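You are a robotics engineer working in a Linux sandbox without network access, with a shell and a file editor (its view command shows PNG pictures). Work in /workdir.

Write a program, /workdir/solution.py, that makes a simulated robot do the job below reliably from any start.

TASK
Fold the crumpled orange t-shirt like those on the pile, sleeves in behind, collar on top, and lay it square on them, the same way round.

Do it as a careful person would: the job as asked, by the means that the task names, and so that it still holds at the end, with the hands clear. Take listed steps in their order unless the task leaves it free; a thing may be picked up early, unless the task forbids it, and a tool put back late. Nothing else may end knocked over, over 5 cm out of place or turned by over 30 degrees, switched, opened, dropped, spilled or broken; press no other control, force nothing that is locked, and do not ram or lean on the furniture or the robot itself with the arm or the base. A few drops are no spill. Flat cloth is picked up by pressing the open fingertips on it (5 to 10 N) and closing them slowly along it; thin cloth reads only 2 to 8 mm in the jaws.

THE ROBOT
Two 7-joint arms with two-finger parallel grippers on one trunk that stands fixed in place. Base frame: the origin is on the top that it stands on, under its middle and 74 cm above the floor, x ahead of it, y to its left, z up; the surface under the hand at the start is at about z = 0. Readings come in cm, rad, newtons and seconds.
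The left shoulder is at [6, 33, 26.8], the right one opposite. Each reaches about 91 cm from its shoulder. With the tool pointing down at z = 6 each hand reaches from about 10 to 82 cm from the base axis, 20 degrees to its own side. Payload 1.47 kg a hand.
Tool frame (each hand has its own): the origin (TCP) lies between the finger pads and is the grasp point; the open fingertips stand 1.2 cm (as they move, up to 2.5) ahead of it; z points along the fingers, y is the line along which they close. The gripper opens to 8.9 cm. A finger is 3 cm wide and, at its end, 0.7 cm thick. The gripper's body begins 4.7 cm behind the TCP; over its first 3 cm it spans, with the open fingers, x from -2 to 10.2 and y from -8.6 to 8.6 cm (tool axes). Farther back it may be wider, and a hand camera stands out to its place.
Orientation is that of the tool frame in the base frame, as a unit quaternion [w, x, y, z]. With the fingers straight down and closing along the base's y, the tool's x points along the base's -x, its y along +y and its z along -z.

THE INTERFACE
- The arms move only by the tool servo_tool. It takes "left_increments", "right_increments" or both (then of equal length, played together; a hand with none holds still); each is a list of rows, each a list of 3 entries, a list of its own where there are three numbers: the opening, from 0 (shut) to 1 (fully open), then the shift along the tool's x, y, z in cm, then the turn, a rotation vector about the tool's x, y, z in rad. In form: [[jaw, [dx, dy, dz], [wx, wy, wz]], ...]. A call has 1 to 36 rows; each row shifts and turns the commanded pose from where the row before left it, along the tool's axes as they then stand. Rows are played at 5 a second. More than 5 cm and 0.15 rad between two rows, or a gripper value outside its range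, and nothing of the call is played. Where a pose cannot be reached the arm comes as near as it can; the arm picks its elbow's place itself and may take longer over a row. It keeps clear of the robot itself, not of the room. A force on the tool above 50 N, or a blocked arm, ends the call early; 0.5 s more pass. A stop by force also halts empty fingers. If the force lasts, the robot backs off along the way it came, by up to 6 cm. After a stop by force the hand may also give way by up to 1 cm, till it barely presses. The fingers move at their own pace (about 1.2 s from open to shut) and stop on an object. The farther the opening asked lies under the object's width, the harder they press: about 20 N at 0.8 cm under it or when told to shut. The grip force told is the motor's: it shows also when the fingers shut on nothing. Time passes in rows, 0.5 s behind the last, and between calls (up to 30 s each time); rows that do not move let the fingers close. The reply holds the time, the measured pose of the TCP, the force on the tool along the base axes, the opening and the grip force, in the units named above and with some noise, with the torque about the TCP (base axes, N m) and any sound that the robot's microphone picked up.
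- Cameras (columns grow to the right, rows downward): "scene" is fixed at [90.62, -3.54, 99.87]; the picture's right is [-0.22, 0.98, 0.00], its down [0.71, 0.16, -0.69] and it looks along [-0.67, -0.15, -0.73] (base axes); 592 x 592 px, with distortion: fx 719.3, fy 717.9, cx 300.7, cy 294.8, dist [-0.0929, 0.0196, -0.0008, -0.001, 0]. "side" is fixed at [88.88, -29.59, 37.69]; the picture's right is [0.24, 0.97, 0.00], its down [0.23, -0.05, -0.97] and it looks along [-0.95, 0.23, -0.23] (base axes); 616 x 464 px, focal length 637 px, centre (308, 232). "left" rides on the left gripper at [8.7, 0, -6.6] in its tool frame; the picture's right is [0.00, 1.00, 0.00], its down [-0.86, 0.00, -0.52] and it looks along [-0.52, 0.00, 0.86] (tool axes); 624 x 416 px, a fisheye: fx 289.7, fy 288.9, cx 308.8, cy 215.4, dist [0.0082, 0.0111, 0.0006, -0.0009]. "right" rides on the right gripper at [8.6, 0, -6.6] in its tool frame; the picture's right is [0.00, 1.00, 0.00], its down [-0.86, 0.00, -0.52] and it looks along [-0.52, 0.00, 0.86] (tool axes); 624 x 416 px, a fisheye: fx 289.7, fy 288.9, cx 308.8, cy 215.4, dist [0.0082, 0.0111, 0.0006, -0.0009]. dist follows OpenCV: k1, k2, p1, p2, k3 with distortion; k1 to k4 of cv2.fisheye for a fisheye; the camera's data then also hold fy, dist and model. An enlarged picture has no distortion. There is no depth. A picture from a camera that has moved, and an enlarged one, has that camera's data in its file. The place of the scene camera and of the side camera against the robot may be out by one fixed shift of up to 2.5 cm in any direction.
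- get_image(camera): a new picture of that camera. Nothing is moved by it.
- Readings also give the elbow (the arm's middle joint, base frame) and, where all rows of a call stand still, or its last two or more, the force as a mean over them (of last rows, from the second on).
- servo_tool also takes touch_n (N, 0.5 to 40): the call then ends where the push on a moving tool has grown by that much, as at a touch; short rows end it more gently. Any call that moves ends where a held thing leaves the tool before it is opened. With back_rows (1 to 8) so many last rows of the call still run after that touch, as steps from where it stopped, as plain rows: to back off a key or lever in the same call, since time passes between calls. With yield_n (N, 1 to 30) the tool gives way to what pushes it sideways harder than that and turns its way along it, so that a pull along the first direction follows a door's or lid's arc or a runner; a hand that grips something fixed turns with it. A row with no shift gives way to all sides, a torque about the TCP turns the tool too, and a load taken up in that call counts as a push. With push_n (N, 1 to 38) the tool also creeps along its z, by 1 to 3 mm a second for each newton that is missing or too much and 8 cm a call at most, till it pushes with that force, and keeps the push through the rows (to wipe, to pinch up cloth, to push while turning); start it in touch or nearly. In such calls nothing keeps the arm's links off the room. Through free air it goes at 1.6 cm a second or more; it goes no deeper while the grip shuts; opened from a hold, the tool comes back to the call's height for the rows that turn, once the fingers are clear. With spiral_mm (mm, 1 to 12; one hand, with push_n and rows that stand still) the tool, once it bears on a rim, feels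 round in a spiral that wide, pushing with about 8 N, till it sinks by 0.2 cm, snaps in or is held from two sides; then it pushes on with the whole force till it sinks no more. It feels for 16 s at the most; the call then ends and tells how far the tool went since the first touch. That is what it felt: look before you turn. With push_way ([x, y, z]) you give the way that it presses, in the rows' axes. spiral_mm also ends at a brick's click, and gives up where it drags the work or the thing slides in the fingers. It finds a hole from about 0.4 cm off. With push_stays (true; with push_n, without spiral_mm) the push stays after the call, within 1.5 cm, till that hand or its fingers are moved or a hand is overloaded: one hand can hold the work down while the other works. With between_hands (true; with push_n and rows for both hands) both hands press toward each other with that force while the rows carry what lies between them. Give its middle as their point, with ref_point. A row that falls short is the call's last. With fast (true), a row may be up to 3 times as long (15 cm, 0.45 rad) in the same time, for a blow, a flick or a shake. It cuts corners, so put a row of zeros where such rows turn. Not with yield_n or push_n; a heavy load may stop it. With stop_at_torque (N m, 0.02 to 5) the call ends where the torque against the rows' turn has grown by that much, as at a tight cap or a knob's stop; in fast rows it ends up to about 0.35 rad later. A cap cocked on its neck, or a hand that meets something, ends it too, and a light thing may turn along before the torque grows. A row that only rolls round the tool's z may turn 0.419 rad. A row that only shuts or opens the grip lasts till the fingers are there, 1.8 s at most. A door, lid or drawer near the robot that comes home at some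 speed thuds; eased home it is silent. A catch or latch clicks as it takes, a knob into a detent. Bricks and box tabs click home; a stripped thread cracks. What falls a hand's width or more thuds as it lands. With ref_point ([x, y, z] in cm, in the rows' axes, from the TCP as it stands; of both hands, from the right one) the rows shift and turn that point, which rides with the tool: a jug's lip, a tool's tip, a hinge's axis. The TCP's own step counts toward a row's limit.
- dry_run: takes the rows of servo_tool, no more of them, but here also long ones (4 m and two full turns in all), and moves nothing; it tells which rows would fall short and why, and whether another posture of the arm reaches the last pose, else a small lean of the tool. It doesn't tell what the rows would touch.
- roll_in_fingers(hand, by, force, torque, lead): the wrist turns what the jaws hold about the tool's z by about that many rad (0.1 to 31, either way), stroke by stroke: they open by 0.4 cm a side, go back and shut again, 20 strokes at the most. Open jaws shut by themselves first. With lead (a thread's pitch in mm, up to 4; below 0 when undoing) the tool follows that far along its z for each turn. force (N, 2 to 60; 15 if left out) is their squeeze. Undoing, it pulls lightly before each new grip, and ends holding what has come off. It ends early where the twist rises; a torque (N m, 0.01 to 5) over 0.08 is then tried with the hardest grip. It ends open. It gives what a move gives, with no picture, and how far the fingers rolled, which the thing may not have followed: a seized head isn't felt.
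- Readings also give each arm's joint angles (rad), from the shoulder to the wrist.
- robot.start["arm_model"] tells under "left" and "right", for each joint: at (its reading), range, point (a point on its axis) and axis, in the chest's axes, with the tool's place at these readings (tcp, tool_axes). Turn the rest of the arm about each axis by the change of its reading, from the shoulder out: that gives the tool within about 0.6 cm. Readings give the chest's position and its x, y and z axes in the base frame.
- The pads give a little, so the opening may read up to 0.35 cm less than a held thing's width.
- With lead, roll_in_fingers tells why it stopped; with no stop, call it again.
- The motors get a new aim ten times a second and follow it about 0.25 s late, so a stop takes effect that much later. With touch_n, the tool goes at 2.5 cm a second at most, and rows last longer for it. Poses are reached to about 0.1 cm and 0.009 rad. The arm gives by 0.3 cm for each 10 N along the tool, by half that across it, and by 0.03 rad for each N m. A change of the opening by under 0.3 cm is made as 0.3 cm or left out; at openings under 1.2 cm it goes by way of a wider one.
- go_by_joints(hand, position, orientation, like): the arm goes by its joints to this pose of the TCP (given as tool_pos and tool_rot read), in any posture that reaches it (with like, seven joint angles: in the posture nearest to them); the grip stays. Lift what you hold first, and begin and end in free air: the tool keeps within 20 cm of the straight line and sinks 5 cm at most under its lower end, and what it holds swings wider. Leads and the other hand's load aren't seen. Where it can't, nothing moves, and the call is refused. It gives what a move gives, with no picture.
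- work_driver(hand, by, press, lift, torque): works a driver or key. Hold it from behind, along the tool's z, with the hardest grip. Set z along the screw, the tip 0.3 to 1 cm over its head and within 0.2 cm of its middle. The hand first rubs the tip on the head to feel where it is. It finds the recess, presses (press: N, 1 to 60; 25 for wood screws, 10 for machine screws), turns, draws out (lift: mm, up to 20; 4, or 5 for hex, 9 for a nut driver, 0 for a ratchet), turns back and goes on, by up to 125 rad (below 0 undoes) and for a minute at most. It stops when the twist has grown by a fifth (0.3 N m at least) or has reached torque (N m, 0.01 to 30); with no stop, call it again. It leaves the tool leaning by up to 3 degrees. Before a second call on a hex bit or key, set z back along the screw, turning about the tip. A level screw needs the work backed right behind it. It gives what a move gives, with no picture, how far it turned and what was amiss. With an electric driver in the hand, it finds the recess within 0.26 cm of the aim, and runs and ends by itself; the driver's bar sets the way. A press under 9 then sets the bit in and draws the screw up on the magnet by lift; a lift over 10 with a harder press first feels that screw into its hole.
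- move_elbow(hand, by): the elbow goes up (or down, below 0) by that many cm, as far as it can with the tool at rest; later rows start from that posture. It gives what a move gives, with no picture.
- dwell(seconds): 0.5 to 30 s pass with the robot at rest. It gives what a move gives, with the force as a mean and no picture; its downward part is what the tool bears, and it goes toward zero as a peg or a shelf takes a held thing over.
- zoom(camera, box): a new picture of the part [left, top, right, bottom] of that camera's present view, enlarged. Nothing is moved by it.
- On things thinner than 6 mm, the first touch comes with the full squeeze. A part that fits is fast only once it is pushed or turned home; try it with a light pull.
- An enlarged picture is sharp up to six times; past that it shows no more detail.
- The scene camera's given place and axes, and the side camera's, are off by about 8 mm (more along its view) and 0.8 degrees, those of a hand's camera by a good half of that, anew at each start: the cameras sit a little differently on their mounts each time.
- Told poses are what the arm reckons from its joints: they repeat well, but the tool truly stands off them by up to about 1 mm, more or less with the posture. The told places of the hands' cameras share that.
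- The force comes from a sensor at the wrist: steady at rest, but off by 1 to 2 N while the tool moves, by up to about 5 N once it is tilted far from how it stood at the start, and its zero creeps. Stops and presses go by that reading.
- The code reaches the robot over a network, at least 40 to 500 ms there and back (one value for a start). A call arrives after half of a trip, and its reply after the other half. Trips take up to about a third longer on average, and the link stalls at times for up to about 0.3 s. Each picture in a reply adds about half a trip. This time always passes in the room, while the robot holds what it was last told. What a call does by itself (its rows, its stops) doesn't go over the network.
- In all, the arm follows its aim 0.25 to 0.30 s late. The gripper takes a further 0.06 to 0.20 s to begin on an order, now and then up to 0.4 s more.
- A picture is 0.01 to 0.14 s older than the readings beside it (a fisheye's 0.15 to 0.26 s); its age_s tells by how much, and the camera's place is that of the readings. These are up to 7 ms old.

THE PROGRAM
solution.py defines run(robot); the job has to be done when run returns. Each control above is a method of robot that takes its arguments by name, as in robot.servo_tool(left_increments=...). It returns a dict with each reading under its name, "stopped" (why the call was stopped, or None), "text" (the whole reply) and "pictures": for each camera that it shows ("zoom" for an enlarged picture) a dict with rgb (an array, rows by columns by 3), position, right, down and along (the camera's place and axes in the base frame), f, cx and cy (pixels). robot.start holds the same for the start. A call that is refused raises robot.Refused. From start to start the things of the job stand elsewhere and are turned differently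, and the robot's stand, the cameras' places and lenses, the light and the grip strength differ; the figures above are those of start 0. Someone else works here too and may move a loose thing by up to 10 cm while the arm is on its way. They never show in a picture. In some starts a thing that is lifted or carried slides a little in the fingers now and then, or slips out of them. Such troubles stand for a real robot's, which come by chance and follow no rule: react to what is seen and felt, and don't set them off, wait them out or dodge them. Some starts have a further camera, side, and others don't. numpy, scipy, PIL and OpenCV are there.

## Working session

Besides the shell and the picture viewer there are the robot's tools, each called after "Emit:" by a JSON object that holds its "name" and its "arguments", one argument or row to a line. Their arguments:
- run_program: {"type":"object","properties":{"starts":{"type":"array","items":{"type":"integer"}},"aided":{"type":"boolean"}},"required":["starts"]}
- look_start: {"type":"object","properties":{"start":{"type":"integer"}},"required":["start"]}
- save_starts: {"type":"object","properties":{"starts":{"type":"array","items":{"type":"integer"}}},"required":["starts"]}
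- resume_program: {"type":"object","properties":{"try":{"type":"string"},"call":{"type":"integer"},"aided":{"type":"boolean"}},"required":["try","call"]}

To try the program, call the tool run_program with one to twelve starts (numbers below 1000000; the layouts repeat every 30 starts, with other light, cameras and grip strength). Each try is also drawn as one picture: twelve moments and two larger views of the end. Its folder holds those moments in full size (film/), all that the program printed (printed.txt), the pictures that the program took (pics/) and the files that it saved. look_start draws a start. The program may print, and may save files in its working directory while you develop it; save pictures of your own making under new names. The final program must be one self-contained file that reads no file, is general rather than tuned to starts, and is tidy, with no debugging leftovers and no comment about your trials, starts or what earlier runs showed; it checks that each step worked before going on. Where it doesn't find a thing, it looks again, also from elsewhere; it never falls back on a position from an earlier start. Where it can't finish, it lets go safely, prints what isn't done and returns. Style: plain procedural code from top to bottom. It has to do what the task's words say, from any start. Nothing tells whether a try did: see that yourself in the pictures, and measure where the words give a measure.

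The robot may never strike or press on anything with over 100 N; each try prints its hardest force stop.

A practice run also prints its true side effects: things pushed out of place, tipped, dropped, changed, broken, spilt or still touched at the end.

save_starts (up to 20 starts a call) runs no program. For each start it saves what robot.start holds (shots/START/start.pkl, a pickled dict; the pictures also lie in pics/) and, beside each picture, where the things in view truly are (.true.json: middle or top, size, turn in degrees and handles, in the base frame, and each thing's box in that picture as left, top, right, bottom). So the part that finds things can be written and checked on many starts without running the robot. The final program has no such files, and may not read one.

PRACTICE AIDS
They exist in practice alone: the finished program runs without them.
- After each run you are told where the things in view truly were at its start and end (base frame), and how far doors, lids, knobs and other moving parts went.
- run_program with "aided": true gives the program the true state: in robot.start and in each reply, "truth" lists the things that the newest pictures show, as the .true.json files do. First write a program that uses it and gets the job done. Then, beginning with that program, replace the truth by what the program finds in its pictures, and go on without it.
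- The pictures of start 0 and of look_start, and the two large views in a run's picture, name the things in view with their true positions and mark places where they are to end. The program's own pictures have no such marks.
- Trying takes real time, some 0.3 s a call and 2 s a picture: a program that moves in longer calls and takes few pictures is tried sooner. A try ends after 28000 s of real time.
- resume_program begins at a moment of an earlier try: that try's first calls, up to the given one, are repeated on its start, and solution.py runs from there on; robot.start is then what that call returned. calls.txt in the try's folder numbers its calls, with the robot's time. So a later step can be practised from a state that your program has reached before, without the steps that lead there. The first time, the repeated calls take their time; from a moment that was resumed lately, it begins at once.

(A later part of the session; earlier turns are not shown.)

```bash
cd /workdir; sed -n 288,352p dev/p4_steps.py; cat dev/p2_view.py
```

```text
        _, a, b = hems[0]
        laid_well = np.linalg.norm(a - b) > 30.5 and W["hem_holds"] < (4 if cloth["print"] > 60 else 3)
        if (laid_well or not W["hem_holds"]) and hang_by_hem(cloth, [(0, a, b), (0, b, a)]):
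            return
    corners = [corner for corner in corners if not out_of_bounds(corner[0] + 2 * corner[1])]
    drawn = box_of(cloth["mask"])["length"] > (44 if W["lifts"] < 2 else 32)
    if not (W["held"] and drawn and W["hangs"] < 5 and hang_by_corners(corners)):
        away = (from_last_hold(corners) if W["held"]
                else [3 * np.linalg.norm(tip - cloth["middle"]) for tip, _, _ in corners])
        spots = [(24 * share - far, tip + 3.2 * inward, inward) for (tip, inward, share), far in zip(corners, away)]
        deepest = PLACES.reshape(-1, 2)[np.argmax(cloth["depth"])]
        twisted = drawn and W["lifts"] % 2 and W["lifts"] > 2
        draw_out(spots + [(-10 if twisted else 10, deepest, np.array([1.0, 0]))])
    W["hem_holds"] = 0


def fold(holds, line, way):
    """Folds the cloth over a line, given by a place on it and the way across it. False if no hold has room for that."""
    tries = []
    for grips in holds:
        stations = {}
        for hand, grip in grips.items():
            reach = (line - grip["end"]) @ way
            stations[hand] = [[*(grip["end"] + ahead * reach * way), 1.2 + up * reach, 0, *(12.5 * ahead * way)]
                              for ahead, up in ((0.25, 0.55), (0.9, 0.8), (1.6, 0.55))]
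            stations[hand].append([*(grip["end"] + (2 * reach - 0.8) * way), 2, 0, *(25 * way)])
        tries.append((0, grips, stations))
    chosen = best_plan(tries)
    if chosen:
        if pinch(chosen):
            carry(chosen, 0, step=3)
        let_go(dict.fromkeys(HANDS, 2.5 * way))
    return chosen is not None


def fold_side(cloth, shirt, sign, at_hem, at_collar):
    """Folds one side in with its sleeve, over a line that lies so far from the middle at the hem and at the collar."""
    along, across = shirt["along"], sign * normal(shirt["along"])
    points = PLACES[cloth["mask"]]
    tip = points[np.argmax(points @ (across + 0.1 * along))]
    sleeve = tip - 4 * across - 0.8 * along
    sleeve = sleeve + edge_along(cloth["depth"], sleeve, across) * across
    hem = shirt["hem"] + (shirt["half"] - 4) * across + 4 * along
    hem = hem - (edge_along(cloth["depth"], hem, -along) - 2.0) * along
    hem = hem + edge_along(cloth["depth"], hem, across) * across
    grips = grip_at(sleeve, -across, 2.6), grip_at(hem, -across, 2.0)
    holds = [dict(zip(hands, grips)) for hands in (HANDS[::sign], HANDS[::-sign])]
    line = unit(shirt["length"] * along + (at_collar - at_hem) * across)
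    return fold(holds, shirt["hem"] + at_hem * across, -sign * normal(line))


def first_fold(cloth, shirt):
    """How far from the middle the left side's fold runs at the hem and at the collar; None unless it is neat."""
    across, along = normal(shirt["along"]), shirt["along"]
    shirt["hem"] = shirt["hem"] + (extent(cloth, shirt["hem"], along) - shirt["length"]) * along
    shirt["hem"] = shirt["hem"] - (np.median(side_edges(cloth, shirt, -1, BODY_ROWS)) - shirt["half"]) * across
    rows = np.arange(3, shirt["length"] - 5, 2)
    edges = side_edges(cloth, shirt, 1, rows)
    line = np.polyfit(rows, edges, 1)
    ends = np.polyval(line, [0, shirt["length"]])
    log("  first fold", ends.round(1), edges.round(1).tolist(), side_edges(cloth, shirt, -1, BODY_ROWS).round(1).tolist())  #DEV
    straight = np.abs(np.polyval(line, rows) - edges).max() < 1.8
    return ends if straight and np.abs(ends - SIDE_FOLDS - 0.4).max() < 3.5 else None




CELL = 0.25  # cm to a cell of the map of the table; rows run along x, columns along y
MAP_FROM = np.array([-25.0, -80.0])
MAP_SHAPE = (400, 640)
PLACES = MAP_FROM + CELL * np.indices(MAP_SHAPE).transpose(1, 2, 0)
HEM_WIDTH, SLEEVE_SPAN = 33.0, 51.0  # of the shirt as it lies flat
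FOLDED = (21.3, 23.6)  # about the width and length of a folded shirt
PRINT_MARGINS = (14.5, 10.6, 7.4, 10.6)  # from the middle of its print to the collar, a side, the fold and a side
BODY_ROWS = np.arange(5.0, 20.0, 2)  # distances from the hem at which the body's sides are clear of the sleeves
# The outline of neck and shoulders, across and along the shirt from the middle between the collar's points.
NECK = np.array([(sign * across, along) for sign in (1, -1) for across, along in
                 ((1, -1.3), (3, -1), (5.8, 0), (7.5, -0.9), (9.5, -1.9), (11.5, -2.9), (13.5, -3.9))])


def take_picture(camera):
    reply = W["robot"].get_image(camera=camera)
    W["truth"] = reply.get("truth")  #DEV
    return reply["pictures"][camera]


def top_view(picture, height):
    """A hand camera's picture as a map of the level at that height, and the cells that it shows."""
    offset = np.dstack([PLACES, np.full(MAP_SHAPE, height)]) - picture["position"]
    x, y, z = offset @ picture["right"], offset @ picture["down"], offset @ picture["along"]
    radius = np.hypot(x, y) + 1e-9
    angle = np.arctan2(radius, z)
    scale = angle * np.polyval(np.r_[picture["dist"][::-1], 1], angle ** 2) / radius
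    columns, rows = picture["cx"] + picture["f"] * x * scale, picture["cy"] + picture["fy"] * y * scale
    rgb = np.ascontiguousarray(picture["rgb"])
    view = cv2.remap(rgb, columns.astype(np.float32), rows.astype(np.float32), cv2.INTER_LINEAR)
    seen = (angle < 1.04) & (rows > 1) & (rows < len(rgb) - 2) & (columns > 1) & (columns < rgb.shape[1] - 2)
    view = cv2.GaussianBlur(view.astype(np.float32), (0, 0), 0.7) + 1
    pale = seen & (view[..., 2] > 0.6 * view[..., 0]) & (PLACES[..., 0] < 48)
    bright = view[pale].sum(1) > np.median(view[pale].sum(1))
    return view / np.median(view[pale][bright], axis=0), seen


def orange(view):
    red, green, blue = view.transpose(2, 0, 1)
    return (green < 0.7 * red) & (blue < 0.6 * red) & (red > 0.15)


def depth_in(mask):
    """How far each cell lies inside the mask, in cm; below zero outside."""
    inside, outside = (cv2.distanceTransform(m.astype(np.uint8), cv2.DIST_L2, 0) for m in (mask, ~mask))
    return CELL * np.where(mask, inside - 0.5, 0.5 - outside)


def value_at(field, places):
    cells = (np.asarray(places, float) - MAP_FROM) / CELL
    return ndimage.map_coordinates(field, np.moveaxis(cells, -1, 0), order=1, mode="nearest")


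def blobs(mask, least):
    """The connected parts of a mask that cover at least so many square cm, the largest first."""
    labels, count = ndimage.label(mask)
    areas = np.bincount(labels.ravel(), minlength=count + 1)[1:] * CELL ** 2
    return [labels == k + 1 for k in np.argsort(-areas) if areas[k] >= least]


def box_of(mask, along=None):
    """Middle, direction, width and length of the smallest rectangle round a mask, and how full it is."""
    points = PLACES[mask].astype(np.float32)
    middle, (length, width), angle = cv2.minAreaRect(points)
    way = heading(angle)
    if width > length if along is None else abs(way @ along) < 0.707:
        way, width, length = normal(way), length, width
    if along is not None and way @ along < 0:
        way = -way
    width, length = width + CELL, length + CELL
    return {"middle": np.array(middle), "along": way, "width": width, "length": length,
            "fill": len(points) * CELL ** 2 / (width * length)}


def beyond_box(box, places):
    """How far places lie outside a rectangle; below zero inside."""
    offset = places - box["middle"]
    return np.maximum(np.abs(offset @ box["along"]) - box["length"] / 2,
                      np.abs(offset @ normal(box["along"])) - box["width"] / 2)


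def find_table_end(views):
    """Where the table ends ahead, and whether a board stands there rather than the grey floor lying beyond."""
    x, middle = PLACES[:, 0, 0], np.abs(PLACES[0, :, 1]) < 24
    bare = np.hstack([np.where((view[..., 1:2] < 0.58 * view[..., :1]), 1.0, view)[:, middle] for view, _ in views])
    profile = np.log(np.median(bare, axis=1))
    steps = np.abs(ndimage.gaussian_filter1d(profile, 2, axis=0, order=1)).sum(1) * ((x > 40) & (x < 71))
    end = np.argmax(steps > 0.6 * steps.max())
    end += np.argmax(steps[end:end + 8])
    red, _, blue = np.median(profile[end + 4:end + 16], axis=0)
    return x[end], red - blue > 0.3


def sticks_out(mask, box):
    """How far any part of a folded shirt's silhouette juts out past the rest of its side or of its crease."""
    offsets, excess = PLACES[mask] - box["middle"], []
    for out in (normal(box["along"]), -normal(box["along"]), -box["along"]):
        rows = np.round(offsets @ normal(out))
        reaches = [(offsets @ out)[rows == row].max() for row in np.unique(rows)]
        excess.append(max(reaches) - np.median(reaches))
    return max(excess)


def find_print(view, seen, near):
    """The rectangle of a whole white print that lies on orange cloth near a place, or None."""
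    cloth = orange(view) & seen
    holes = ndimage.binary_fill_holes(cloth) & ~cloth
    for hole in blobs(holes, 60):
        box = box_of(hole)
        if box["fill"] > 0.82 and box["length"] < 14 and np.linalg.norm(box["middle"] - near) < 15:
            return box
    return None


def find_clutter(views):
    """Places round the rims of dark things, such as a basket, that stand on the table near the work."""
    dark = np.all([(view.max(2) < 0.62) & ~ndimage.binary_fill_holes(orange(view)) & seen for view, seen in views], 0)
    dark &= (PLACES[..., 0] > 12) & (PLACES[..., 0] < min(W["end"] - 2, 50)) & (np.abs(PLACES[..., 1]) < 44)
    places = [np.zeros((0, 2))]
    for part in blobs(ndimage.binary_opening(dark, iterations=3), 60):
        low, high = PLACES[part].min(0) + 3, PLACES[part].max(0) - 3
        grid = np.mgrid[low[0]:high[0]:6j, low[1]:high[1]:3j]
        places.append(grid.reshape(2, -1).T)
    return np.vstack(places)


def pile_has_moved(views):
    """Whether much less of the pile's rim shows where it should be than did since its place was noted."""
    rim = np.abs(beyond_box(W["pile"], PLACES) + 1.8) < 0.6
    share = np.any([orange(view) & seen for view, seen in views], 0)[rim].mean()
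    W["rim_seen"] = max(W["rim_seen"], share)
    return share < W["rim_seen"] - 0.25


def find_cloth(views, within=42):
    """The shirt's silhouette from two views, with its outline and how much of the print shows; None if it isn't
    on the table, at most so far to the side."""
    fields, weights, holes = [], [], []
    for view, seen in views:
        cloth = orange(view) & seen & (PLACES[..., 0] < W["end"] + (-0.5 if W["board"] else 3))
        cloth = ndimage.binary_opening(cloth & (beyond_box(W["pile"], PLACES) > 0.6), iterations=1)
        holes.append(ndimage.binary_fill_holes(cloth) & ~cloth & (view[..., 2] > 0.55 * view[..., 0]))
        fields.append(np.clip(depth_in(ndimage.binary_fill_holes(cloth)), -4, 4))
        weights.append(np.clip(depth_in(seen), 0.001, 2))
    field = np.average(fields, axis=0, weights=weights)
    parts = blobs((field > 0) & (beyond_box(W["pile"], PLACES) > 0.6), 60)
    clear = [(part & (beyond_box(W["pile"], PLACES) > 6) & (np.abs(PLACES[..., 1]) < within)).sum() for part in parts]
    if not parts or max(clear) * CELL ** 2 < 40:
        return None
    mask = ndimage.binary_fill_holes(parts[int(np.argmax(clear))])
    contour = max(cv2.findContours(mask.astype(np.uint8), cv2.RETR_EXTERNAL, cv2.CHAIN_APPROX_NONE)[0], key=len)
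    outline = ndimage.gaussian_filter1d(MAP_FROM + CELL * contour[:, 0, ::-1], 1.5, axis=0, mode="wrap")
    normals = np.roll(outline, -3, 0) - np.roll(outline, 3, 0)
    normals = np.c_[normals[:, 1], -normals[:, 0]] / (np.linalg.norm(normals, axis=1, keepdims=True) + 1e-9)
    normals *= np.sign(np.sum((outline - outline.mean(0)) * normals))
    known = depth_in(views[0][1] | views[1][1])
    real = (value_at(known, outline) > 0.8) & (outline[:, 0] < W["end"] - 0.8)
    return {"mask": mask, "depth": depth_in(mask), "area": mask.sum() * CELL ** 2, "middle": PLACES[mask].mean(0),
            "outline": (outline + 0.5 * CELL * normals)[real],
            "print": min((hole & mask).sum() for hole in holes) * CELL ** 2}


def find_corners(cloth):
    """The silhouette's jutting corners: place, the way into the cloth, and the share of a disc that cloth fills."""
    inside = PLACES[cloth["mask"]][::3]
    tree, corners = cKDTree(inside), []
    shares = 3 * CELL ** 2 * tree.query_ball_point(cloth["outline"], 4.5, return_length=True) / (np.pi * 4.5 ** 2)
    for k in np.argsort(shares):
        tip = cloth["outline"][k]
        if shares[k] < 0.43 and all(np.linalg.norm(tip - other[0]) > 5 for other in corners):
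            corners.append((tip, unit(inside[tree.query_ball_point(tip, 4.5)].mean(0) - tip), shares[k]))
    return corners


def edge_along(depth, start, way):
    """How far a silhouette reaches from a place inside it along a direction."""
    steps = np.arange(0, 60, 0.1)
    return steps[np.argmax(value_at(depth, start + steps[:, None] * way) < 0)]


def way_into(cloth, a, b):
    """The direction square to the line from a to b in which most of the cloth lies."""
    way = normal(unit(a - b))
    return way if (cloth["middle"] - a) @ way > 0 else -way


def find_hems(cloth, corners):
    """Straight edges between two square corners with straight sides, as (misfit, a, b); the likeliest hem comes first."""
    hems, rows, steps = [], np.arange(3, 16), np.arange(20)
    for k, (a, _, a_share) in enumerate(corners):
        for b, _, b_share in corners[:k]:
            width, along = np.linalg.norm(a - b), way_into(cloth, a, b)
            if cloth["area"] < 780 or not 24 < width < 38 or max(a_share, b_share) > 0.4:
                continue
            edge = value_at(cloth["depth"], np.linspace(a, b, len(steps)))
            dent = np.abs(edge - np.polyval(np.polyfit(steps, edge, 2), steps))[2:-2].max()
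            sides = value_at(cloth["depth"], np.array([a, b]) + rows[:, None, None] * along)
            slopes, offsets = np.polyfit(rows, sides, 1)
            crook = np.abs(sides - np.outer(rows, slopes) - offsets).mean()
            hems.append((0.7 * np.abs(edge).mean() + 0.8 * dent + 4 * crook + 3 * abs(slopes.sum())
                         + abs(slopes[0] - slopes[1]) + abs(width - HEM_WIDTH) / 8, a, b))
    log("  hems", [(round(m, 1), a.round().tolist(), b.round().tolist()) for m, a, b in sorted(hems, key=lambda hem: hem[0])[:2]], "corners", [(t.round().tolist(), round(float(s), 2)) for t, _, s in corners])  #DEV
    return sorted((hem for hem in hems if hem[0] < 3.15), key=lambda hem: hem[0])


def side_edges(cloth, shirt, sign, rows):
    """How far the cloth reaches to one side of the shirt's middle line, at some distances from its hem."""
    across = sign * normal(shirt["along"])
    return np.array([edge_along(cloth["depth"], shirt["hem"] + row * shirt["along"], across) for row in rows])


def extent(cloth, origin, way):
    return ((PLACES[cloth["mask"]] - origin) @ way).max()


def find_neck(cloth, shirt):
    """Where the outline of neck and shoulders fits best at the far end of the shirt, and its misfit there."""
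    frame, fits = np.array([normal(shirt["along"]), shirt["along"]]), []
    places = shirt["hem"] + np.mgrid[-4:4.1:0.25, 38:49:0.25].reshape(2, -1).T @ frame
    for turn in range(-9, 10, 3):
        way = heading(bearing(shirt["along"]) + turn)
        outlines = places[:, None] + NECK @ np.array([normal(way), way])
        misfits = np.minimum(np.abs(value_at(cloth["depth"], outlines)), 1.2).mean(1) + 0.005 * abs(turn)
        fits.append((places[np.argmin(misfits)], misfits.min()))
    return min(fits, key=lambda fit: fit[1])


def measure_flat(cloth, a, b):
    """The middle line and size of a shirt that lies flat with its hem from a to b; None if it doesn't lie so."""
    shirt = {"hem": (a + b) / 2, "along": way_into(cloth, a, b)}
    for _ in range(2):
        left, right = (side_edges(cloth, shirt, sign, BODY_ROWS) for sign in (1, -1))
        slope, offset = np.polyfit(BODY_ROWS, (left - right) / 2, 1)
        across = normal(shirt["along"])
        shirt = {"hem": shirt["hem"] + offset * across, "along": unit(shirt["along"] + slope * across)}
    neck, misfit = find_neck(cloth, shirt)
    if misfit < 0.42:
        waist = shirt["hem"] + 10 * shirt["along"]
        shirt = {"hem": waist - 10 * unit(neck - waist), "along": unit(neck - waist)}
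    length = extent(cloth, shirt["hem"], shirt["along"])
    body = np.array([side_edges(cloth, shirt, sign, BODY_ROWS) for sign in (1, -1)])
    shoulders = [side_edges(cloth, shirt, sign, [length - 7])[0] for sign in (1, -1)]
    sleeves = [extent(cloth, shirt["hem"], sign * normal(shirt["along"])) for sign in (1, -1)]
    overhangs = extent(cloth, 0, (1, 0)) > W["end"] + 0.5
    log("  flat? area %d length %.1f neck %.2f %s sleeves %s shoulders %s body %s" % (cloth["area"], length, misfit, neck.round(1), np.round(sleeves, 1), np.round(shoulders, 1), body.round(1).tolist()))  #DEV
    if (cloth["area"] < 1340 or not 40 < length < 49 or misfit > (0.7 if overhangs else 0.5) or min(shoulders) < 14
            or min(sleeves) < 17.4 or np.median(body.sum(0)) < 32 or np.abs(body - 16.8).max() > 2.4):
        return None
    return dict(shirt, length=length, half=np.median(body))


def measure_pile(pictures, near):
    """The pile's rectangle, with `along` toward the collar, its top and its print, from two pictures; or None."""
    level = 6.0
    marks = [find_print(*top_view(picture, level), near) for picture in pictures]
    if None in marks:
        return None
    rays = [(picture["position"][:2] - mark["middle"]) / (picture["position"][2] - level)
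            for picture, mark in zip(pictures, marks)]
    rise = (marks[0]["middle"] - marks[1]["middle"]) @ (rays[1] - rays[0]) / np.sum((rays[1] - rays[0]) ** 2)
    mark, top = (marks[0]["middle"] + marks[1]["middle"] + rise * (rays[0] + rays[1])) / 2, level + rise
    solid, base = (np.all([ndimage.binary_fill_holes(orange(top_view(picture, share * top)[0]))
                           for picture in pictures], 0) for share in (0.82, 0.3))
    ways = [heading(bearing(marks[0]["along"]) + turn) for turn in (90, 180, 270, 0)]
    reaches = np.array([edge_along(depth_in(solid), mark, way) for way in ways])
    misfits = [np.minimum(np.abs(np.roll(reaches, k) - PRINT_MARGINS), 4).sum() for k in (0, 2)]
    log("  margins", reaches.round(1), np.round(misfits, 1), [round(float(m[k]), 1) for m in marks for k in ("width", "length", "fill")])  #DEV
    along = ways[2 * int(np.argmin(misfits))]
    rough = {"middle": mark + 4.1 * along, "along": along, "width": FOLDED[0], "length": FOLDED[1]}
    upper, lower = (blobs(mask & (beyond_box(rough, PLACES) < 6), 300) for mask in (solid, base))
    if min(misfits) > 10 or not (upper and lower):
        return None
    box = box_of(upper[0], along)
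    return dict(box, top=top, mark=mark, rough=rough, juts=max(sticks_out(part[0], box) for part in (upper, lower)))
```

```bash
cd /workdir; cat dev/p1_motion.py; cat dev/p0_dev.py; cat dev/build.sh; cat dev/t3.py
```

```text
import numpy as np
import cv2
from scipy import ndimage
from scipy.spatial import cKDTree
from scipy.spatial.transform import Rotation as Rot

# A pose is [x, y, z, yaw, lean x, lean y, jaw] in cm and degrees; x, y and z are those of the shut
# fingertips. With no lean the fingers point straight down; the lean is the way that the wrist tips
# over. Yaw is not wrapped.
HANDS = ("left", "right")
SIDE = {"left": 1, "right": -1}
FINGERTIPS = np.array([0, 0, 2.45])  # in the tool frame, with the jaws half shut or more
FULL_OPENING = 8.9
FINGERS_DOWN = np.diag([-1.0, 1.0, -1.0])
# Balls that cover an arm which stands straight up: link, place from the shoulder, radius.
ARM_BALLS = np.array([
    (0, 0, 0, -24, 6), (0, 0, 0, -18, 4.8), (0, 0, 0, -12, 4.8), (1, 0, -1, -5, 5), (1, 0, -2, 0, 5),
    (2, 0, 8, 0, 5), (2, 0, 8, 8, 5), (2, 0, 2, 13, 5), (3, 0, 0, 19, 5), (3, 3, -4, 25, 5),
    (3, 5.2, -5, 29.3, 5), (4, 5.2, 5, 29.3, 5), (4, 2, 7, 35, 5), (4, -2.5, 7, 40, 4.5),
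    (4, -2.5, 0, 42, 4.8), (5, -2.5, -1, 49, 4.6), (5, -2.5, -5, 56, 4), (5, -2.5, -6.5, 63.6, 4.2),
    (6, -2.5, 1, 63.6, 4.6), (6, -10.1, 0, 62, 4.6), (6, -10.1, 0, 68, 4.4)])
# Balls that cover a gripper, in the tool frame: place, shift along y when fully open, radius.
HAND_BALLS = np.array([
    (0, 0, -14, 0, 4.5), (0, 2.5, -9, 0, 4), (0, -2.5, -9, 0, 4), (-4.5, 0, -9, 0, 2.6), (5, 0, -10, 0, 2),
    (8.7, 0, -7.5, 0, 2.4), (0, 3, -4, 3.8, 1.8), (0, -3, -4, -3.8, 1.8), (0, 0.5, 0, 4.4, 1.5),
    (0, -0.5, 0, -4.4, 1.5)])
RADII = np.r_[ARM_BALLS[:, 4], HAND_BALLS[:, 4]]
MAST = np.array([(0, 0, 1, 4.8), (1, 0, 9, 4), (-5, 0, 9, 3.5)] + [(-0.1 * z, 0, z, 2.5) for z in range(14, 95, 4)])
ROOM = 3.0  # cm that a route should leave to all obstacles

W = {}  # what is known at present: the robot, its last readings, the room


def learn_arms(start):
    """Works out each arm's joint axes in the posture where all joints read zero."""
    W["arm"] = {}
    for hand in HANDS:
        model = start["arm_model"][hand]
        axes = np.array(model["axis"], float)
        arm = {"axes": axes / np.linalg.norm(axes, axis=1, keepdims=True), "range": np.array(model["range"]),
               "points": np.array(model["point"]) + start["chest position"]}
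        turns, shifts = link_frames(arm, -np.array(model["at"])[None])
        turns, shifts = turns[0], shifts[0]
        arm["points"] = np.einsum("kij,kj->ki", turns[:7], arm["points"]) + shifts[:7]
        arm["axes"] = np.einsum("kij,kj->ki", turns[:7], arm["axes"])
        arm["tcp"] = turns[7] @ (np.array(model["tcp"]) + start["chest position"]) + shifts[7]
        arm["tool"] = turns[7] @ np.array(model["tool_axes"]).T
        arm["tips"] = arm["tcp"] + arm["tool"] @ FINGERTIPS
        W["arm"][hand] = arm


def link_frames(arm, q):
    """The turn and shift of every link for each row of joint angles."""
    turns, shifts = [np.tile(np.eye(3), (len(q), 1, 1))], [np.zeros((len(q), 3))]
    for k in range(7):
        cross = np.cross(np.eye(3), arm["axes"][k])
        angle = q[:, k, None, None]
        turn = np.eye(3) + np.sin(angle) * cross + (1 - np.cos(angle)) * (cross @ cross)
        shifts.append(shifts[-1] + np.einsum("nij,nj->ni", turns[-1], arm["points"][k] - turn @ arm["points"][k]))
        turns.append(turns[-1] @ turn)
    return np.stack(turns, 1), np.stack(shifts, 1)


def orientation(poses):
    poses = np.atleast_2d(poses)
    lean = np.radians(np.c_[-poses[:, 5], poses[:, 4], np.zeros(len(poses))])
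    return Rot.from_rotvec(lean) * Rot.from_euler("z", poses[:, 3], degrees=True) * Rot.from_matrix(FINGERS_DOWN)


def tool_turn(hand):
    return Rot.from_quat(np.roll(W["now"][hand + "_tool_rot"], -1))


def joints(hand):
    return np.array(W["now"][hand + "_joint angles"], float)


def foot(hand):
    return W["arm"][hand]["points"][0, :2]


def pose_of(hand):
    """The measured pose, with the yaw counted on as far as the last joint is wound."""
    turn = tool_turn(hand)
    place = W["now"][hand + "_tool_pos"] + turn.apply(FINGERTIPS)
    up = turn.apply([0, 0, -1])
    lean = up[:2] / max(np.hypot(*up[:2]), 1e-9) * np.degrees(np.arccos(np.clip(up[2], -1, 1)))
    across = Rot.from_rotvec(np.radians([lean[1], -lean[0], 0])).apply(turn.apply([0, 1, 0]))
    yaw = np.degrees(np.arctan2(-across[0], across[1]))
    reach = place[:2] + 27 * up[:2] - foot(hand)
    wound = np.degrees(np.arctan2(reach[1], reach[0]) + SIDE[hand] * joints(hand)[6]) + 180
    return np.r_[place, yaw + 360 * round((wound - yaw) / 360), lean, W["jaw"][hand]]


def follow(hand, q, paths):
    """Joint angles along each path as the servo picks them, and how far it misses each pose."""
    arm, q = W["arm"][hand], np.tile(q, (len(paths), 1))
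    aims = orientation(paths.reshape(-1, 7)).as_matrix().reshape(*paths.shape[:2], 3, 3)
    turns, shifts = link_frames(arm, q)
    tips = turns[:, 7] @ arm["tips"] + shifts[:, 7]
    angles, misses = [], []
    for k in range(paths.shape[1]):
        for share in (1 / 3, 1 / 2, 1, 1):
            axes = np.einsum("nkij,kj->nki", turns[:, :7], arm["axes"])
            points = np.einsum("nkij,kj->nki", turns[:, :7], arm["points"]) + shifts[:, :7]
            twist = Rot.from_matrix(aims[:, k] @ (turns[:, 7] @ arm["tool"]).transpose(0, 2, 1)).as_rotvec()
            error = share * np.c_[(paths[:, k, :3] - tips) / 100, twist]
            jacobian = np.concatenate([np.cross(axes, tips[:, None] - points) / 100, axes], 2)
            gram = jacobian.transpose(0, 2, 1) @ jacobian + 1e-4 * np.eye(6)
            q = q + np.clip(jacobian @ np.linalg.solve(gram, error[..., None]), -0.5, 0.5)[..., 0]
            turns, shifts = link_frames(arm, q)
            tips = turns[:, 7] @ arm["tips"] + shifts[:, 7]
        angles.append(q)
        misses.append(np.linalg.norm(paths[:, k, :3] - tips, axis=1))
    return np.stack(angles, 1), np.stack(misses, 1)


def balls(hand, q, jaw):
    """The centres of the balls that cover arm and gripper, for each row of joint angles."""
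    arm = W["arm"][hand]
    turns, shifts = link_frames(arm, q)
    link = np.r_[ARM_BALLS[:, 0], np.full(len(HAND_BALLS), 7)].astype(int)
    local = HAND_BALLS[:, :3] + jaw[:, None, None] * np.outer(HAND_BALLS[:, 3], [0, 1, 0])
    rest = np.concatenate([np.tile(ARM_BALLS[:, 1:4] + arm["points"][0], (len(q), 1, 1)),
                           local @ arm["tool"].T + arm["tcp"]], 1)
    return np.einsum("nkij,nkj->nki", turns[:, link], rest) + shifts[:, link]


def gaps(a, a_radii, b, b_radii):
    """The least gap between two sets of balls."""
    squares = (a * a).sum(-1)[..., :, None] + (b * b).sum(-1)[..., None, :] - 2 * a @ np.swapaxes(b, -1, -2)
    return (np.sqrt(np.maximum(squares, 0)) - a_radii[:, None] - b_radii).min((-1, -2))


def room_for(hand, paths):
    """The balls at each pose of each path, and the room in cm that is left there to each limit and obstacle."""
    q, miss = follow(hand, joints(hand), paths)
    c = balls(hand, q.reshape(-1, 7), paths[..., 6].ravel()).reshape(*q.shape[:2], -1, 3)
    low, high = W["arm"][hand]["range"].T
    return c, np.stack([
        5 - 5 * miss,
        75 - np.linalg.norm(c[..., 19, :] - W["arm"][hand]["points"][0], axis=-1),
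        np.minimum(25 * np.minimum(q - low, high - q).min(-1), 0.3 + 8 * q[..., 5]),
        np.minimum(gaps(c[..., 16:, :], RADII[16:], c[..., :8, :], RADII[:8]) - 1.3,
                   gaps(c[..., 21:, :], RADII[21:], c[..., 8:15, :], RADII[8:15])),
        gaps(c[..., 5:, :], RADII[5:], MAST[:, :3], MAST[:, 3]),
        np.minimum(c[..., 0] - RADII - W["walls"][0], W["walls"][1] - c[..., 0] - RADII + 1).min(-1),
        2 * (c[..., 5:-2, 2] - RADII[5:-2]).min(-1),
        gaps(c[..., 5:-2, :], RADII[5:-2], W["things"][:, :3], W["things"][:, 3]) + 2], -1)


def spread(hand, routes, counts):
    """Fills in the poses between the corners of each route, from where the hand stands."""
    corners = np.concatenate([np.tile(pose_of(hand), (len(routes), 1, 1)), routes], 1)
    return np.concatenate([a[:, None] + (b - a)[:, None] * (np.arange(1, n + 1) / n)[:, None]
                           for a, b, n in zip(corners.transpose(1, 0, 2), routes.transpose(1, 0, 2), counts)], 1)


def leg_rows(routes, step, turn):
    """How many rows each leg of the routes takes at so many cm and degrees a row."""
    counts = 1
    for hand, options in routes.items():
        legs = np.diff(np.concatenate([np.tile(pose_of(hand), (len(options), 1, 1)), options], 1), axis=1)
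        need = np.maximum(np.linalg.norm(legs[..., :3], axis=-1) / step, np.linalg.norm(legs[..., 3:6], axis=-1) / turn)
        counts = np.maximum(counts, np.ceil(need.max(0)).astype(int))
    return counts


def leeway(*spans):
    """Ways in which a route may be bent: one for each entry, of each corner, that has a span."""
    spans = np.array(spans, float)
    return np.array([np.where(np.arange(spans.size) == k, spans.ravel(), 0).reshape(spans.shape)
                     for k in np.flatnonzero(spans)]).reshape(-1, *spans.shape)


def lack(rooms):
    return np.maximum(ROOM - rooms, 0).reshape(len(rooms), -1)


def bend(routes, ways, counts):
    """Bends both hands' routes, as little as it takes, till they leave room. Gives routes, room and their cost."""
    split = len(ways["left"])
    amounts, best = np.zeros(split + len(ways["right"])), None
    for attempt in range(9):
        bent, c, rooms = {}, {}, {}
        for hand, own in zip(HANDS, (amounts[:split], amounts[split:])):
            nudges = own + 0.05 * np.eye(len(own) + 1, len(own), -1)
            bent[hand] = routes[hand] + np.tensordot(nudges, ways[hand], 1)
            c[hand], rooms[hand] = room_for(hand, spread(hand, bent[hand], counts))
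        lefts = np.r_[0:split + 1, np.zeros(len(amounts) - split, int)]
        rights = np.r_[np.zeros(split + 1, int), 1:len(amounts) - split + 1]
        apart = gaps(c["left"][lefts], RADII, c["right"][rights], RADII)[..., None] - 0.5
        both = np.concatenate([rooms["left"][lefts], rooms["right"][rights], apart], -1)
        room = both[0].min()
        cost = 2 * max(ROOM - room, 0) + 0.1 * amounts @ amounts
        if best is None or cost < best[2]:
            best = {hand: bent[hand][0] for hand in HANDS}, room, cost
            W["explain"] = "it%d bend %.1f " % (attempt, amounts @ amounts) + " ".join("%s%s %.1f@%d" % ("LR="[k // 8], "reach stretch joints self mast walls table things".split()[k % 8] if k < 16 else "", both[0, :, k].min(), np.searchsorted(np.cumsum(counts), both[0, :, k].argmin() + 1)) for k in range(17) if both[0, :, k].min() < 2.2)  #DEV
        if room > ROOM - 0.7 or not len(amounts) or room < -25 + 4 * min(attempt, 5):
            break
        lacks = lack(both)
        slopes = (lacks[1:] - lacks[0]) / 0.05
        step = np.linalg.solve(slopes @ slopes.T + 0.6 * np.eye(len(amounts)), slopes @ lacks[0] + 0.2 * amounts)
        amounts = amounts - step / max(1, np.abs(step).max() / 0.8)
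    return best


def choose(options):
    """Picks and bends a route for each hand, out of its list of (route, ways to bend it, cost)."""
    routes = {hand: np.array([option[0] for option in options[hand]], float) for hand in HANDS}
    counts = leg_rows(routes, 7, 30)
    c, costs = {}, {}
    for hand in HANDS:
        c[hand], rooms = room_for(hand, spread(hand, routes[hand], counts))
        costs[hand] = lack(rooms).max(1) + [option[2] for option in options[hand]]
    crowding = np.array([lack(gaps(each, RADII, c["right"], RADII)).max(1) for each in c["left"]])
    totals, best = np.add.outer(costs["left"], costs["right"]) + 0.7 * crowding, None
    for k in np.argsort(totals, axis=None)[:3]:
        picks = {hand: options[hand][i] for hand, i in zip(HANDS, np.unravel_index(k, totals.shape))}
        picked = {hand: np.array(picks[hand][0], float) for hand in HANDS}
        bent, room, cost = bend(picked, {hand: picks[hand][1] for hand in HANDS},
                                leg_rows({hand: picked[hand][None] for hand in HANDS}, 7, 30))
        cost += sum(picks[hand][2] for hand in HANDS)
        if best is None or cost < best["cost"]:
            best = {"routes": bent, "room": room, "cost": cost}
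            best["explain"] = W["explain"]  #DEV
        if best["room"] > ROOM - 1.2:
            break
    return best


def move(routes, step=4.6, turn=8.0, rows=1, **options):
    """Plays the hands' routes together, at least `rows` rows to a leg. False if the robot stopped short.

    Where cloth slips out of a hand, that is noted and the routes are played to their end."""
    routes = {hand: np.array(route, float).reshape(1, -1, 7) for hand, route in routes.items()}
    counts = np.maximum(leg_rows(routes, step, turn), rows)
    paths = {hand: spread(hand, route, counts)[0] for hand, route in routes.items()}
    longest = 3 if options.get("fast") else 1
    done = 0
    while done < counts.sum():
        parts, increments = {hand: path[done:done + 36] for hand, path in paths.items()}, {}
        for hand, part in parts.items():
            turns = Rot.concatenate([tool_turn(hand), orientation(part)])
            places = np.vstack([pose_of(hand)[:3], part[:, :3]]) - turns.apply(FINGERTIPS)
            shifts = turns[:-1].inv().apply(np.diff(places, axis=0))
            twists = (turns[:-1].inv() * turns[1:]).as_rotvec()
            shifts /= np.maximum(np.linalg.norm(shifts, axis=1, keepdims=True) / (4.99 * longest), 1)
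            twists /= np.maximum(np.linalg.norm(twists, axis=1, keepdims=True) / (0.1499 * longest), 1)
            increments[hand + "_increments"] = [[float(np.clip(jaw, 0, 1)), s.tolist(), t.tolist()]
                                                for jaw, s, t in zip(part[:, 6], shifts, twists)]
        W["now"] = W["robot"].servo_tool(**increments, **options)
        why = W["now"]["stopped"]
        off = sum(np.linalg.norm(part[:, :3] - pose_of(hand)[:3], axis=1) for hand, part in parts.items())
        last = int(np.argmin(off)) if why else len(off) - 1
        W["jaw"].update({hand: float(part[last, 6]) for hand, part in parts.items()})
        note_reply(paths)  #DEV
        if why and "left the tool" in why:
            W["slipped"] = True
        elif why or (off[last] > 2.5 and "push_n" not in options):
            return False
        done += last + 1
    return True


def changed(pose, **parts):
    """A copy of the pose with some of xy, z, yaw, lean and jaw replaced."""
    pose = np.array(pose, float)
    for name, where in (("xy", slice(0, 2)), ("z", 2), ("yaw", 3), ("lean", slice(4, 6)), ("jaw", 6)):
        if name in parts:
            pose[where] = parts[name]
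    return pose


def heading(degrees):
    return np.array([np.cos(np.radians(degrees)), np.sin(np.radians(degrees))])


def bearing(vector):
    return np.degrees(np.arctan2(vector[1], vector[0]))


def unit(vector):
    return np.asarray(vector, float) / max(np.linalg.norm(vector), 1e-9)


def normal(vector):
    return np.array([-vector[1], vector[0]])
import time as _time
_T0 = _time.time()
P = {}
VARIANTS = {}
def snap(name):
    if P.get("snap"):
        ims = [take_picture(hand)["rgb"][60:416, 112:512] for hand in HANDS]
        W["snaps"] = W.get("snaps", 0) + 1
        cv2.imwrite("s%02d_%s.png" % (W["snaps"], name), np.vstack(ims)[:, :, ::-1])
def log(*a):
    with open("log.txt", "a") as f:
        print("[%5.1f %4.0f]" % (W["now"]["time"], _time.time() - _T0), *a, file=f)
def note_reply(paths=None):
    n = W["now"]
    log("   ", *["%s %s g%.2f F%s q%s" % (h[0], np.round(pose_of(h)[:6], 1).tolist(), n[h + "_finger_gap"], n[h + "_ft_force"], np.round(joints(h), 2).tolist()) for h in (paths or HANDS)])
    for l in n["text"].split("\n"):
        if "reach" in l or "stopp" in l or "sound" in l or "heard" in l:
            log("    !!", l[:150])
def truth():
    for t in W.get("truth") or []:
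        if t["name"] == "orange t-shirt":
            return {k: t.get(k) for k in ("own_corners", "neck", "top_z", "lies_open", "centre")}
def truth_now():
    if not W["robot"].start.get("truth") or not P.get("peek", 1):
        return ""
    take_picture("scene")
    return truth()
def keep(name, image):
    W["kept"] = W.get("kept", 0) + 1
    cv2.imwrite("v%02d_%s.png" % (W["kept"], name), image[:, :, ::-1] if image.ndim == 3 else image)
def show(view, near=None):
    im = np.ascontiguousarray((np.clip(view, 0, 1.3) * 190).astype(np.uint8))
    if near is None:
        return im
    r, c = ((near - MAP_FROM) / CELL).astype(int) + 100
    return cv2.resize(np.pad(im, ((100, 100), (100, 100), (0, 0)))[r - 80:r + 80, c - 80:c + 80], (250, 250), interpolation=cv2.INTER_CUBIC)
def dev_look(views, cloth):
    import pickle
    im = show((views[0][0] + views[1][0]) / 2)[100:350, 165:455].copy()
    box = box_of(cloth["mask"]) if cloth else {}
    if cloth:
        cv2.putText(im, "a%d p%d %.1fx%.1f f%.2f" % (cloth["area"], cloth["print"], box["width"], box["length"], box["fill"]), (3, 244), 0, 0.45, (0, 0, 200), 1)
    keep(W["stage"].replace(" ", "_"), im)
    log("LOOK", W["kept"], W["stage"].replace(" ", "_"), "area %d print %d call %d" % (cloth["area"] if cloth else 0, cloth["print"] if cloth else 0, W["robot"].calls), {k: np.round(v, 2).tolist() for k, v in box.items()}, truth())
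    pickle.dump(dict({k: v for k, v in W.items() if k not in ("robot", "now", "truth")}, call=W["robot"].calls), open("state%02d.pkl" % W["kept"], "wb"), protocol=2)
def dev_end():
    if P.get("end look", 1):
        views = [top_view(take_picture(hand), 0.5) for hand in HANDS]
        dev_look(views, find_cloth(views))
class Counting:
    def __init__(s, robot, calls=0):
        s.robot, s.calls, s.start, s.Refused = robot, calls, robot.start, robot.Refused
    def __getattr__(s, name):
        def call(**k):
            r = getattr(s.robot, name)(**k)
            s.calls += 1
            return r
        return call
STATE = None
def dev_resume():
    print(fold_and_stack()); W["slid_out"] and return_pile(); go_look()
def dev_setup(robot):
    import pickle, base64
    globals().update(P.get("globals", {}))
    if STATE:
        W.update(pickle.loads(base64.b64decode(STATE)))
        W.update(robot=Counting(robot, W.get("call", 0)), now=robot.start, kept=0)
        P.update(RESUME)
        if "claim" in P:
            import os
            for k, v in enumerate(P["claim"]):
                try:
                    os.close(os.open("/tmp/claim_%s_%d" % (P["tag"], k), os.O_CREAT | os.O_EXCL)); P.update(v); log("claimed", k, v); break
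                except OSError as e:
                    log("claim", k, e)
        globals().update(P.get("globals", {}))
        if "by time" in P:
            P.update(P["by time"][min(P["by time"], key=lambda t: abs(t - robot.start["time"]))])
            log("P", {k: v for k, v in P.items() if k != "by time"})
        return True
    p = np.array(robot.start["left_tool_pos"] + robot.start["right_tool_pos"])
    W["sid"] = int(np.argmin(np.linalg.norm(np.array(IDS) - p, axis=1)))
    P.update(VARIANTS.get(W["sid"], {}))
    globals().update(P.get("globals", {}))
IDS = [[38.83, 5.23, 32.39, 40.5, -36.6, 28.96], [46.22, 2.26, 30.47, 34.26, -31.12, 35.69], [38.93, 4.39, 30.16, 45.87, -43.17, 28.98], [46.25, -1.87, 35.98, 42.48, -34.94, 30.66], [38.79, -5.26, 29.04, 41.56, -47.56, 34.35], [38.46, -7.33, 33.71, 40.67, -44.2, 28.57], [39.06, -2.67, 35.45, 37.1, -43.67, 30.26], [49.11, 1.58, 31.29, 42.64, -45.25, 32.78], [53.83, -2.22, 26.16, 42.32, -48.48, 32.9], [38.71, -5.88, 31.0, 37.78, -51.77, 35.28], [48.85, 3.41, 26.74, 44.14, -46.5, 28.18], [31.95, -2.87, 36.68, 40.65, -49.55, 29.57], [38.54, -6.91, 34.78, 41.8, -48.52, 27.9], [41.72, 20.03, 31.31, 36.69, -13.68, 36.27], [36.5, 14.16, 36.08, 42.66, -17.89, 27.89], [35.49, 16.52, 33.05, 36.28, -14.76, 32.55], [46.66, 20.85, 26.18, 42.69, -17.97, 27.01], [46.27, -1.86, 35.39, 34.18, -45.37, 34.69], [46.24, -2.01, 32.89, 40.37, -51.8, 31.95], [38.88, -4.73, 29.6, 41.49, -48.83, 29.57], [46.3, -1.92, 28.72, 31.49, -46.46, 28.82], [39.01, 3.44, 31.14, 36.56, -28.33, 35.58], [45.57, -8.14, 25.97, 33.25, -51.33, 36.75], [38.94, 4.31, 32.47, 45.03, -36.76, 27.5], [42.98, 17.11, 29.65, 44.12, -13.74, 27.5], [31.79, -3.89, 36.65, 38.27, -51.37, 35.12], [40.07, 23.19, 33.9, 41.42, -20.65, 31.22], [46.26, 2.81, 35.17, 38.05, -37.48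, 30.49], [46.17, 3.2, 26.36, 33.98, -31.4, 35.17], [42.58, 18.07, 30.44, 37.66, -10.65, 36.11]]
cd /workdir; cat dev/p1_motion.py dev/p0_dev.py dev/variants.py dev/p2_view.py dev/p3_hands.py dev/p4_steps.py > solution.py; python3 -m py_compile solution.py && rm -rf __pycache__
import sys,os,time,numpy as np
sys.path.insert(0,'/workdir/dev'); import synth
for name in sys.argv[1:]:
    G,W,r=synth.setup(name,quiet=True); print(name)
    G['log']=lambda *a: print('     ',*[str(x)[:150] for x in a]) if str(a[0]).startswith(('  place','  plan slide',"  plan ['left', ")) or (str(a[0]).startswith(('  plan rel','  plan carry')) and float(a[0].split()[-1])<1.5) else None
    path=G['long_path'](); al=G['collar_side']()*G['heading'](path[2][3]); o=np.array(path[2][:2])-3.0*al
    G['look_at_pile']=lambda near:dict(W['pile'])
    G['fetch_pile']()
    if W['slid_out']: G['note_things'](dict(W['pile'],middle=W['pile']['middle']-[1.3,0],along=G['heading'](10)),W['clutter'])
    for sl,dy in ((-2,3),(1.5,-3)):
        G['go_look'](); c=synth.shape(G,o+sl*al+[0,dy],al,1,1,22); r.q6=9; print('  ',G['put_on_pile'](c,G['box_of'](c['mask'],al)),c['middle'].round(),'q6 %.2f'%r.q6)
    if W['slid_out']: G['go_look'](); G['return_pile']()
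```

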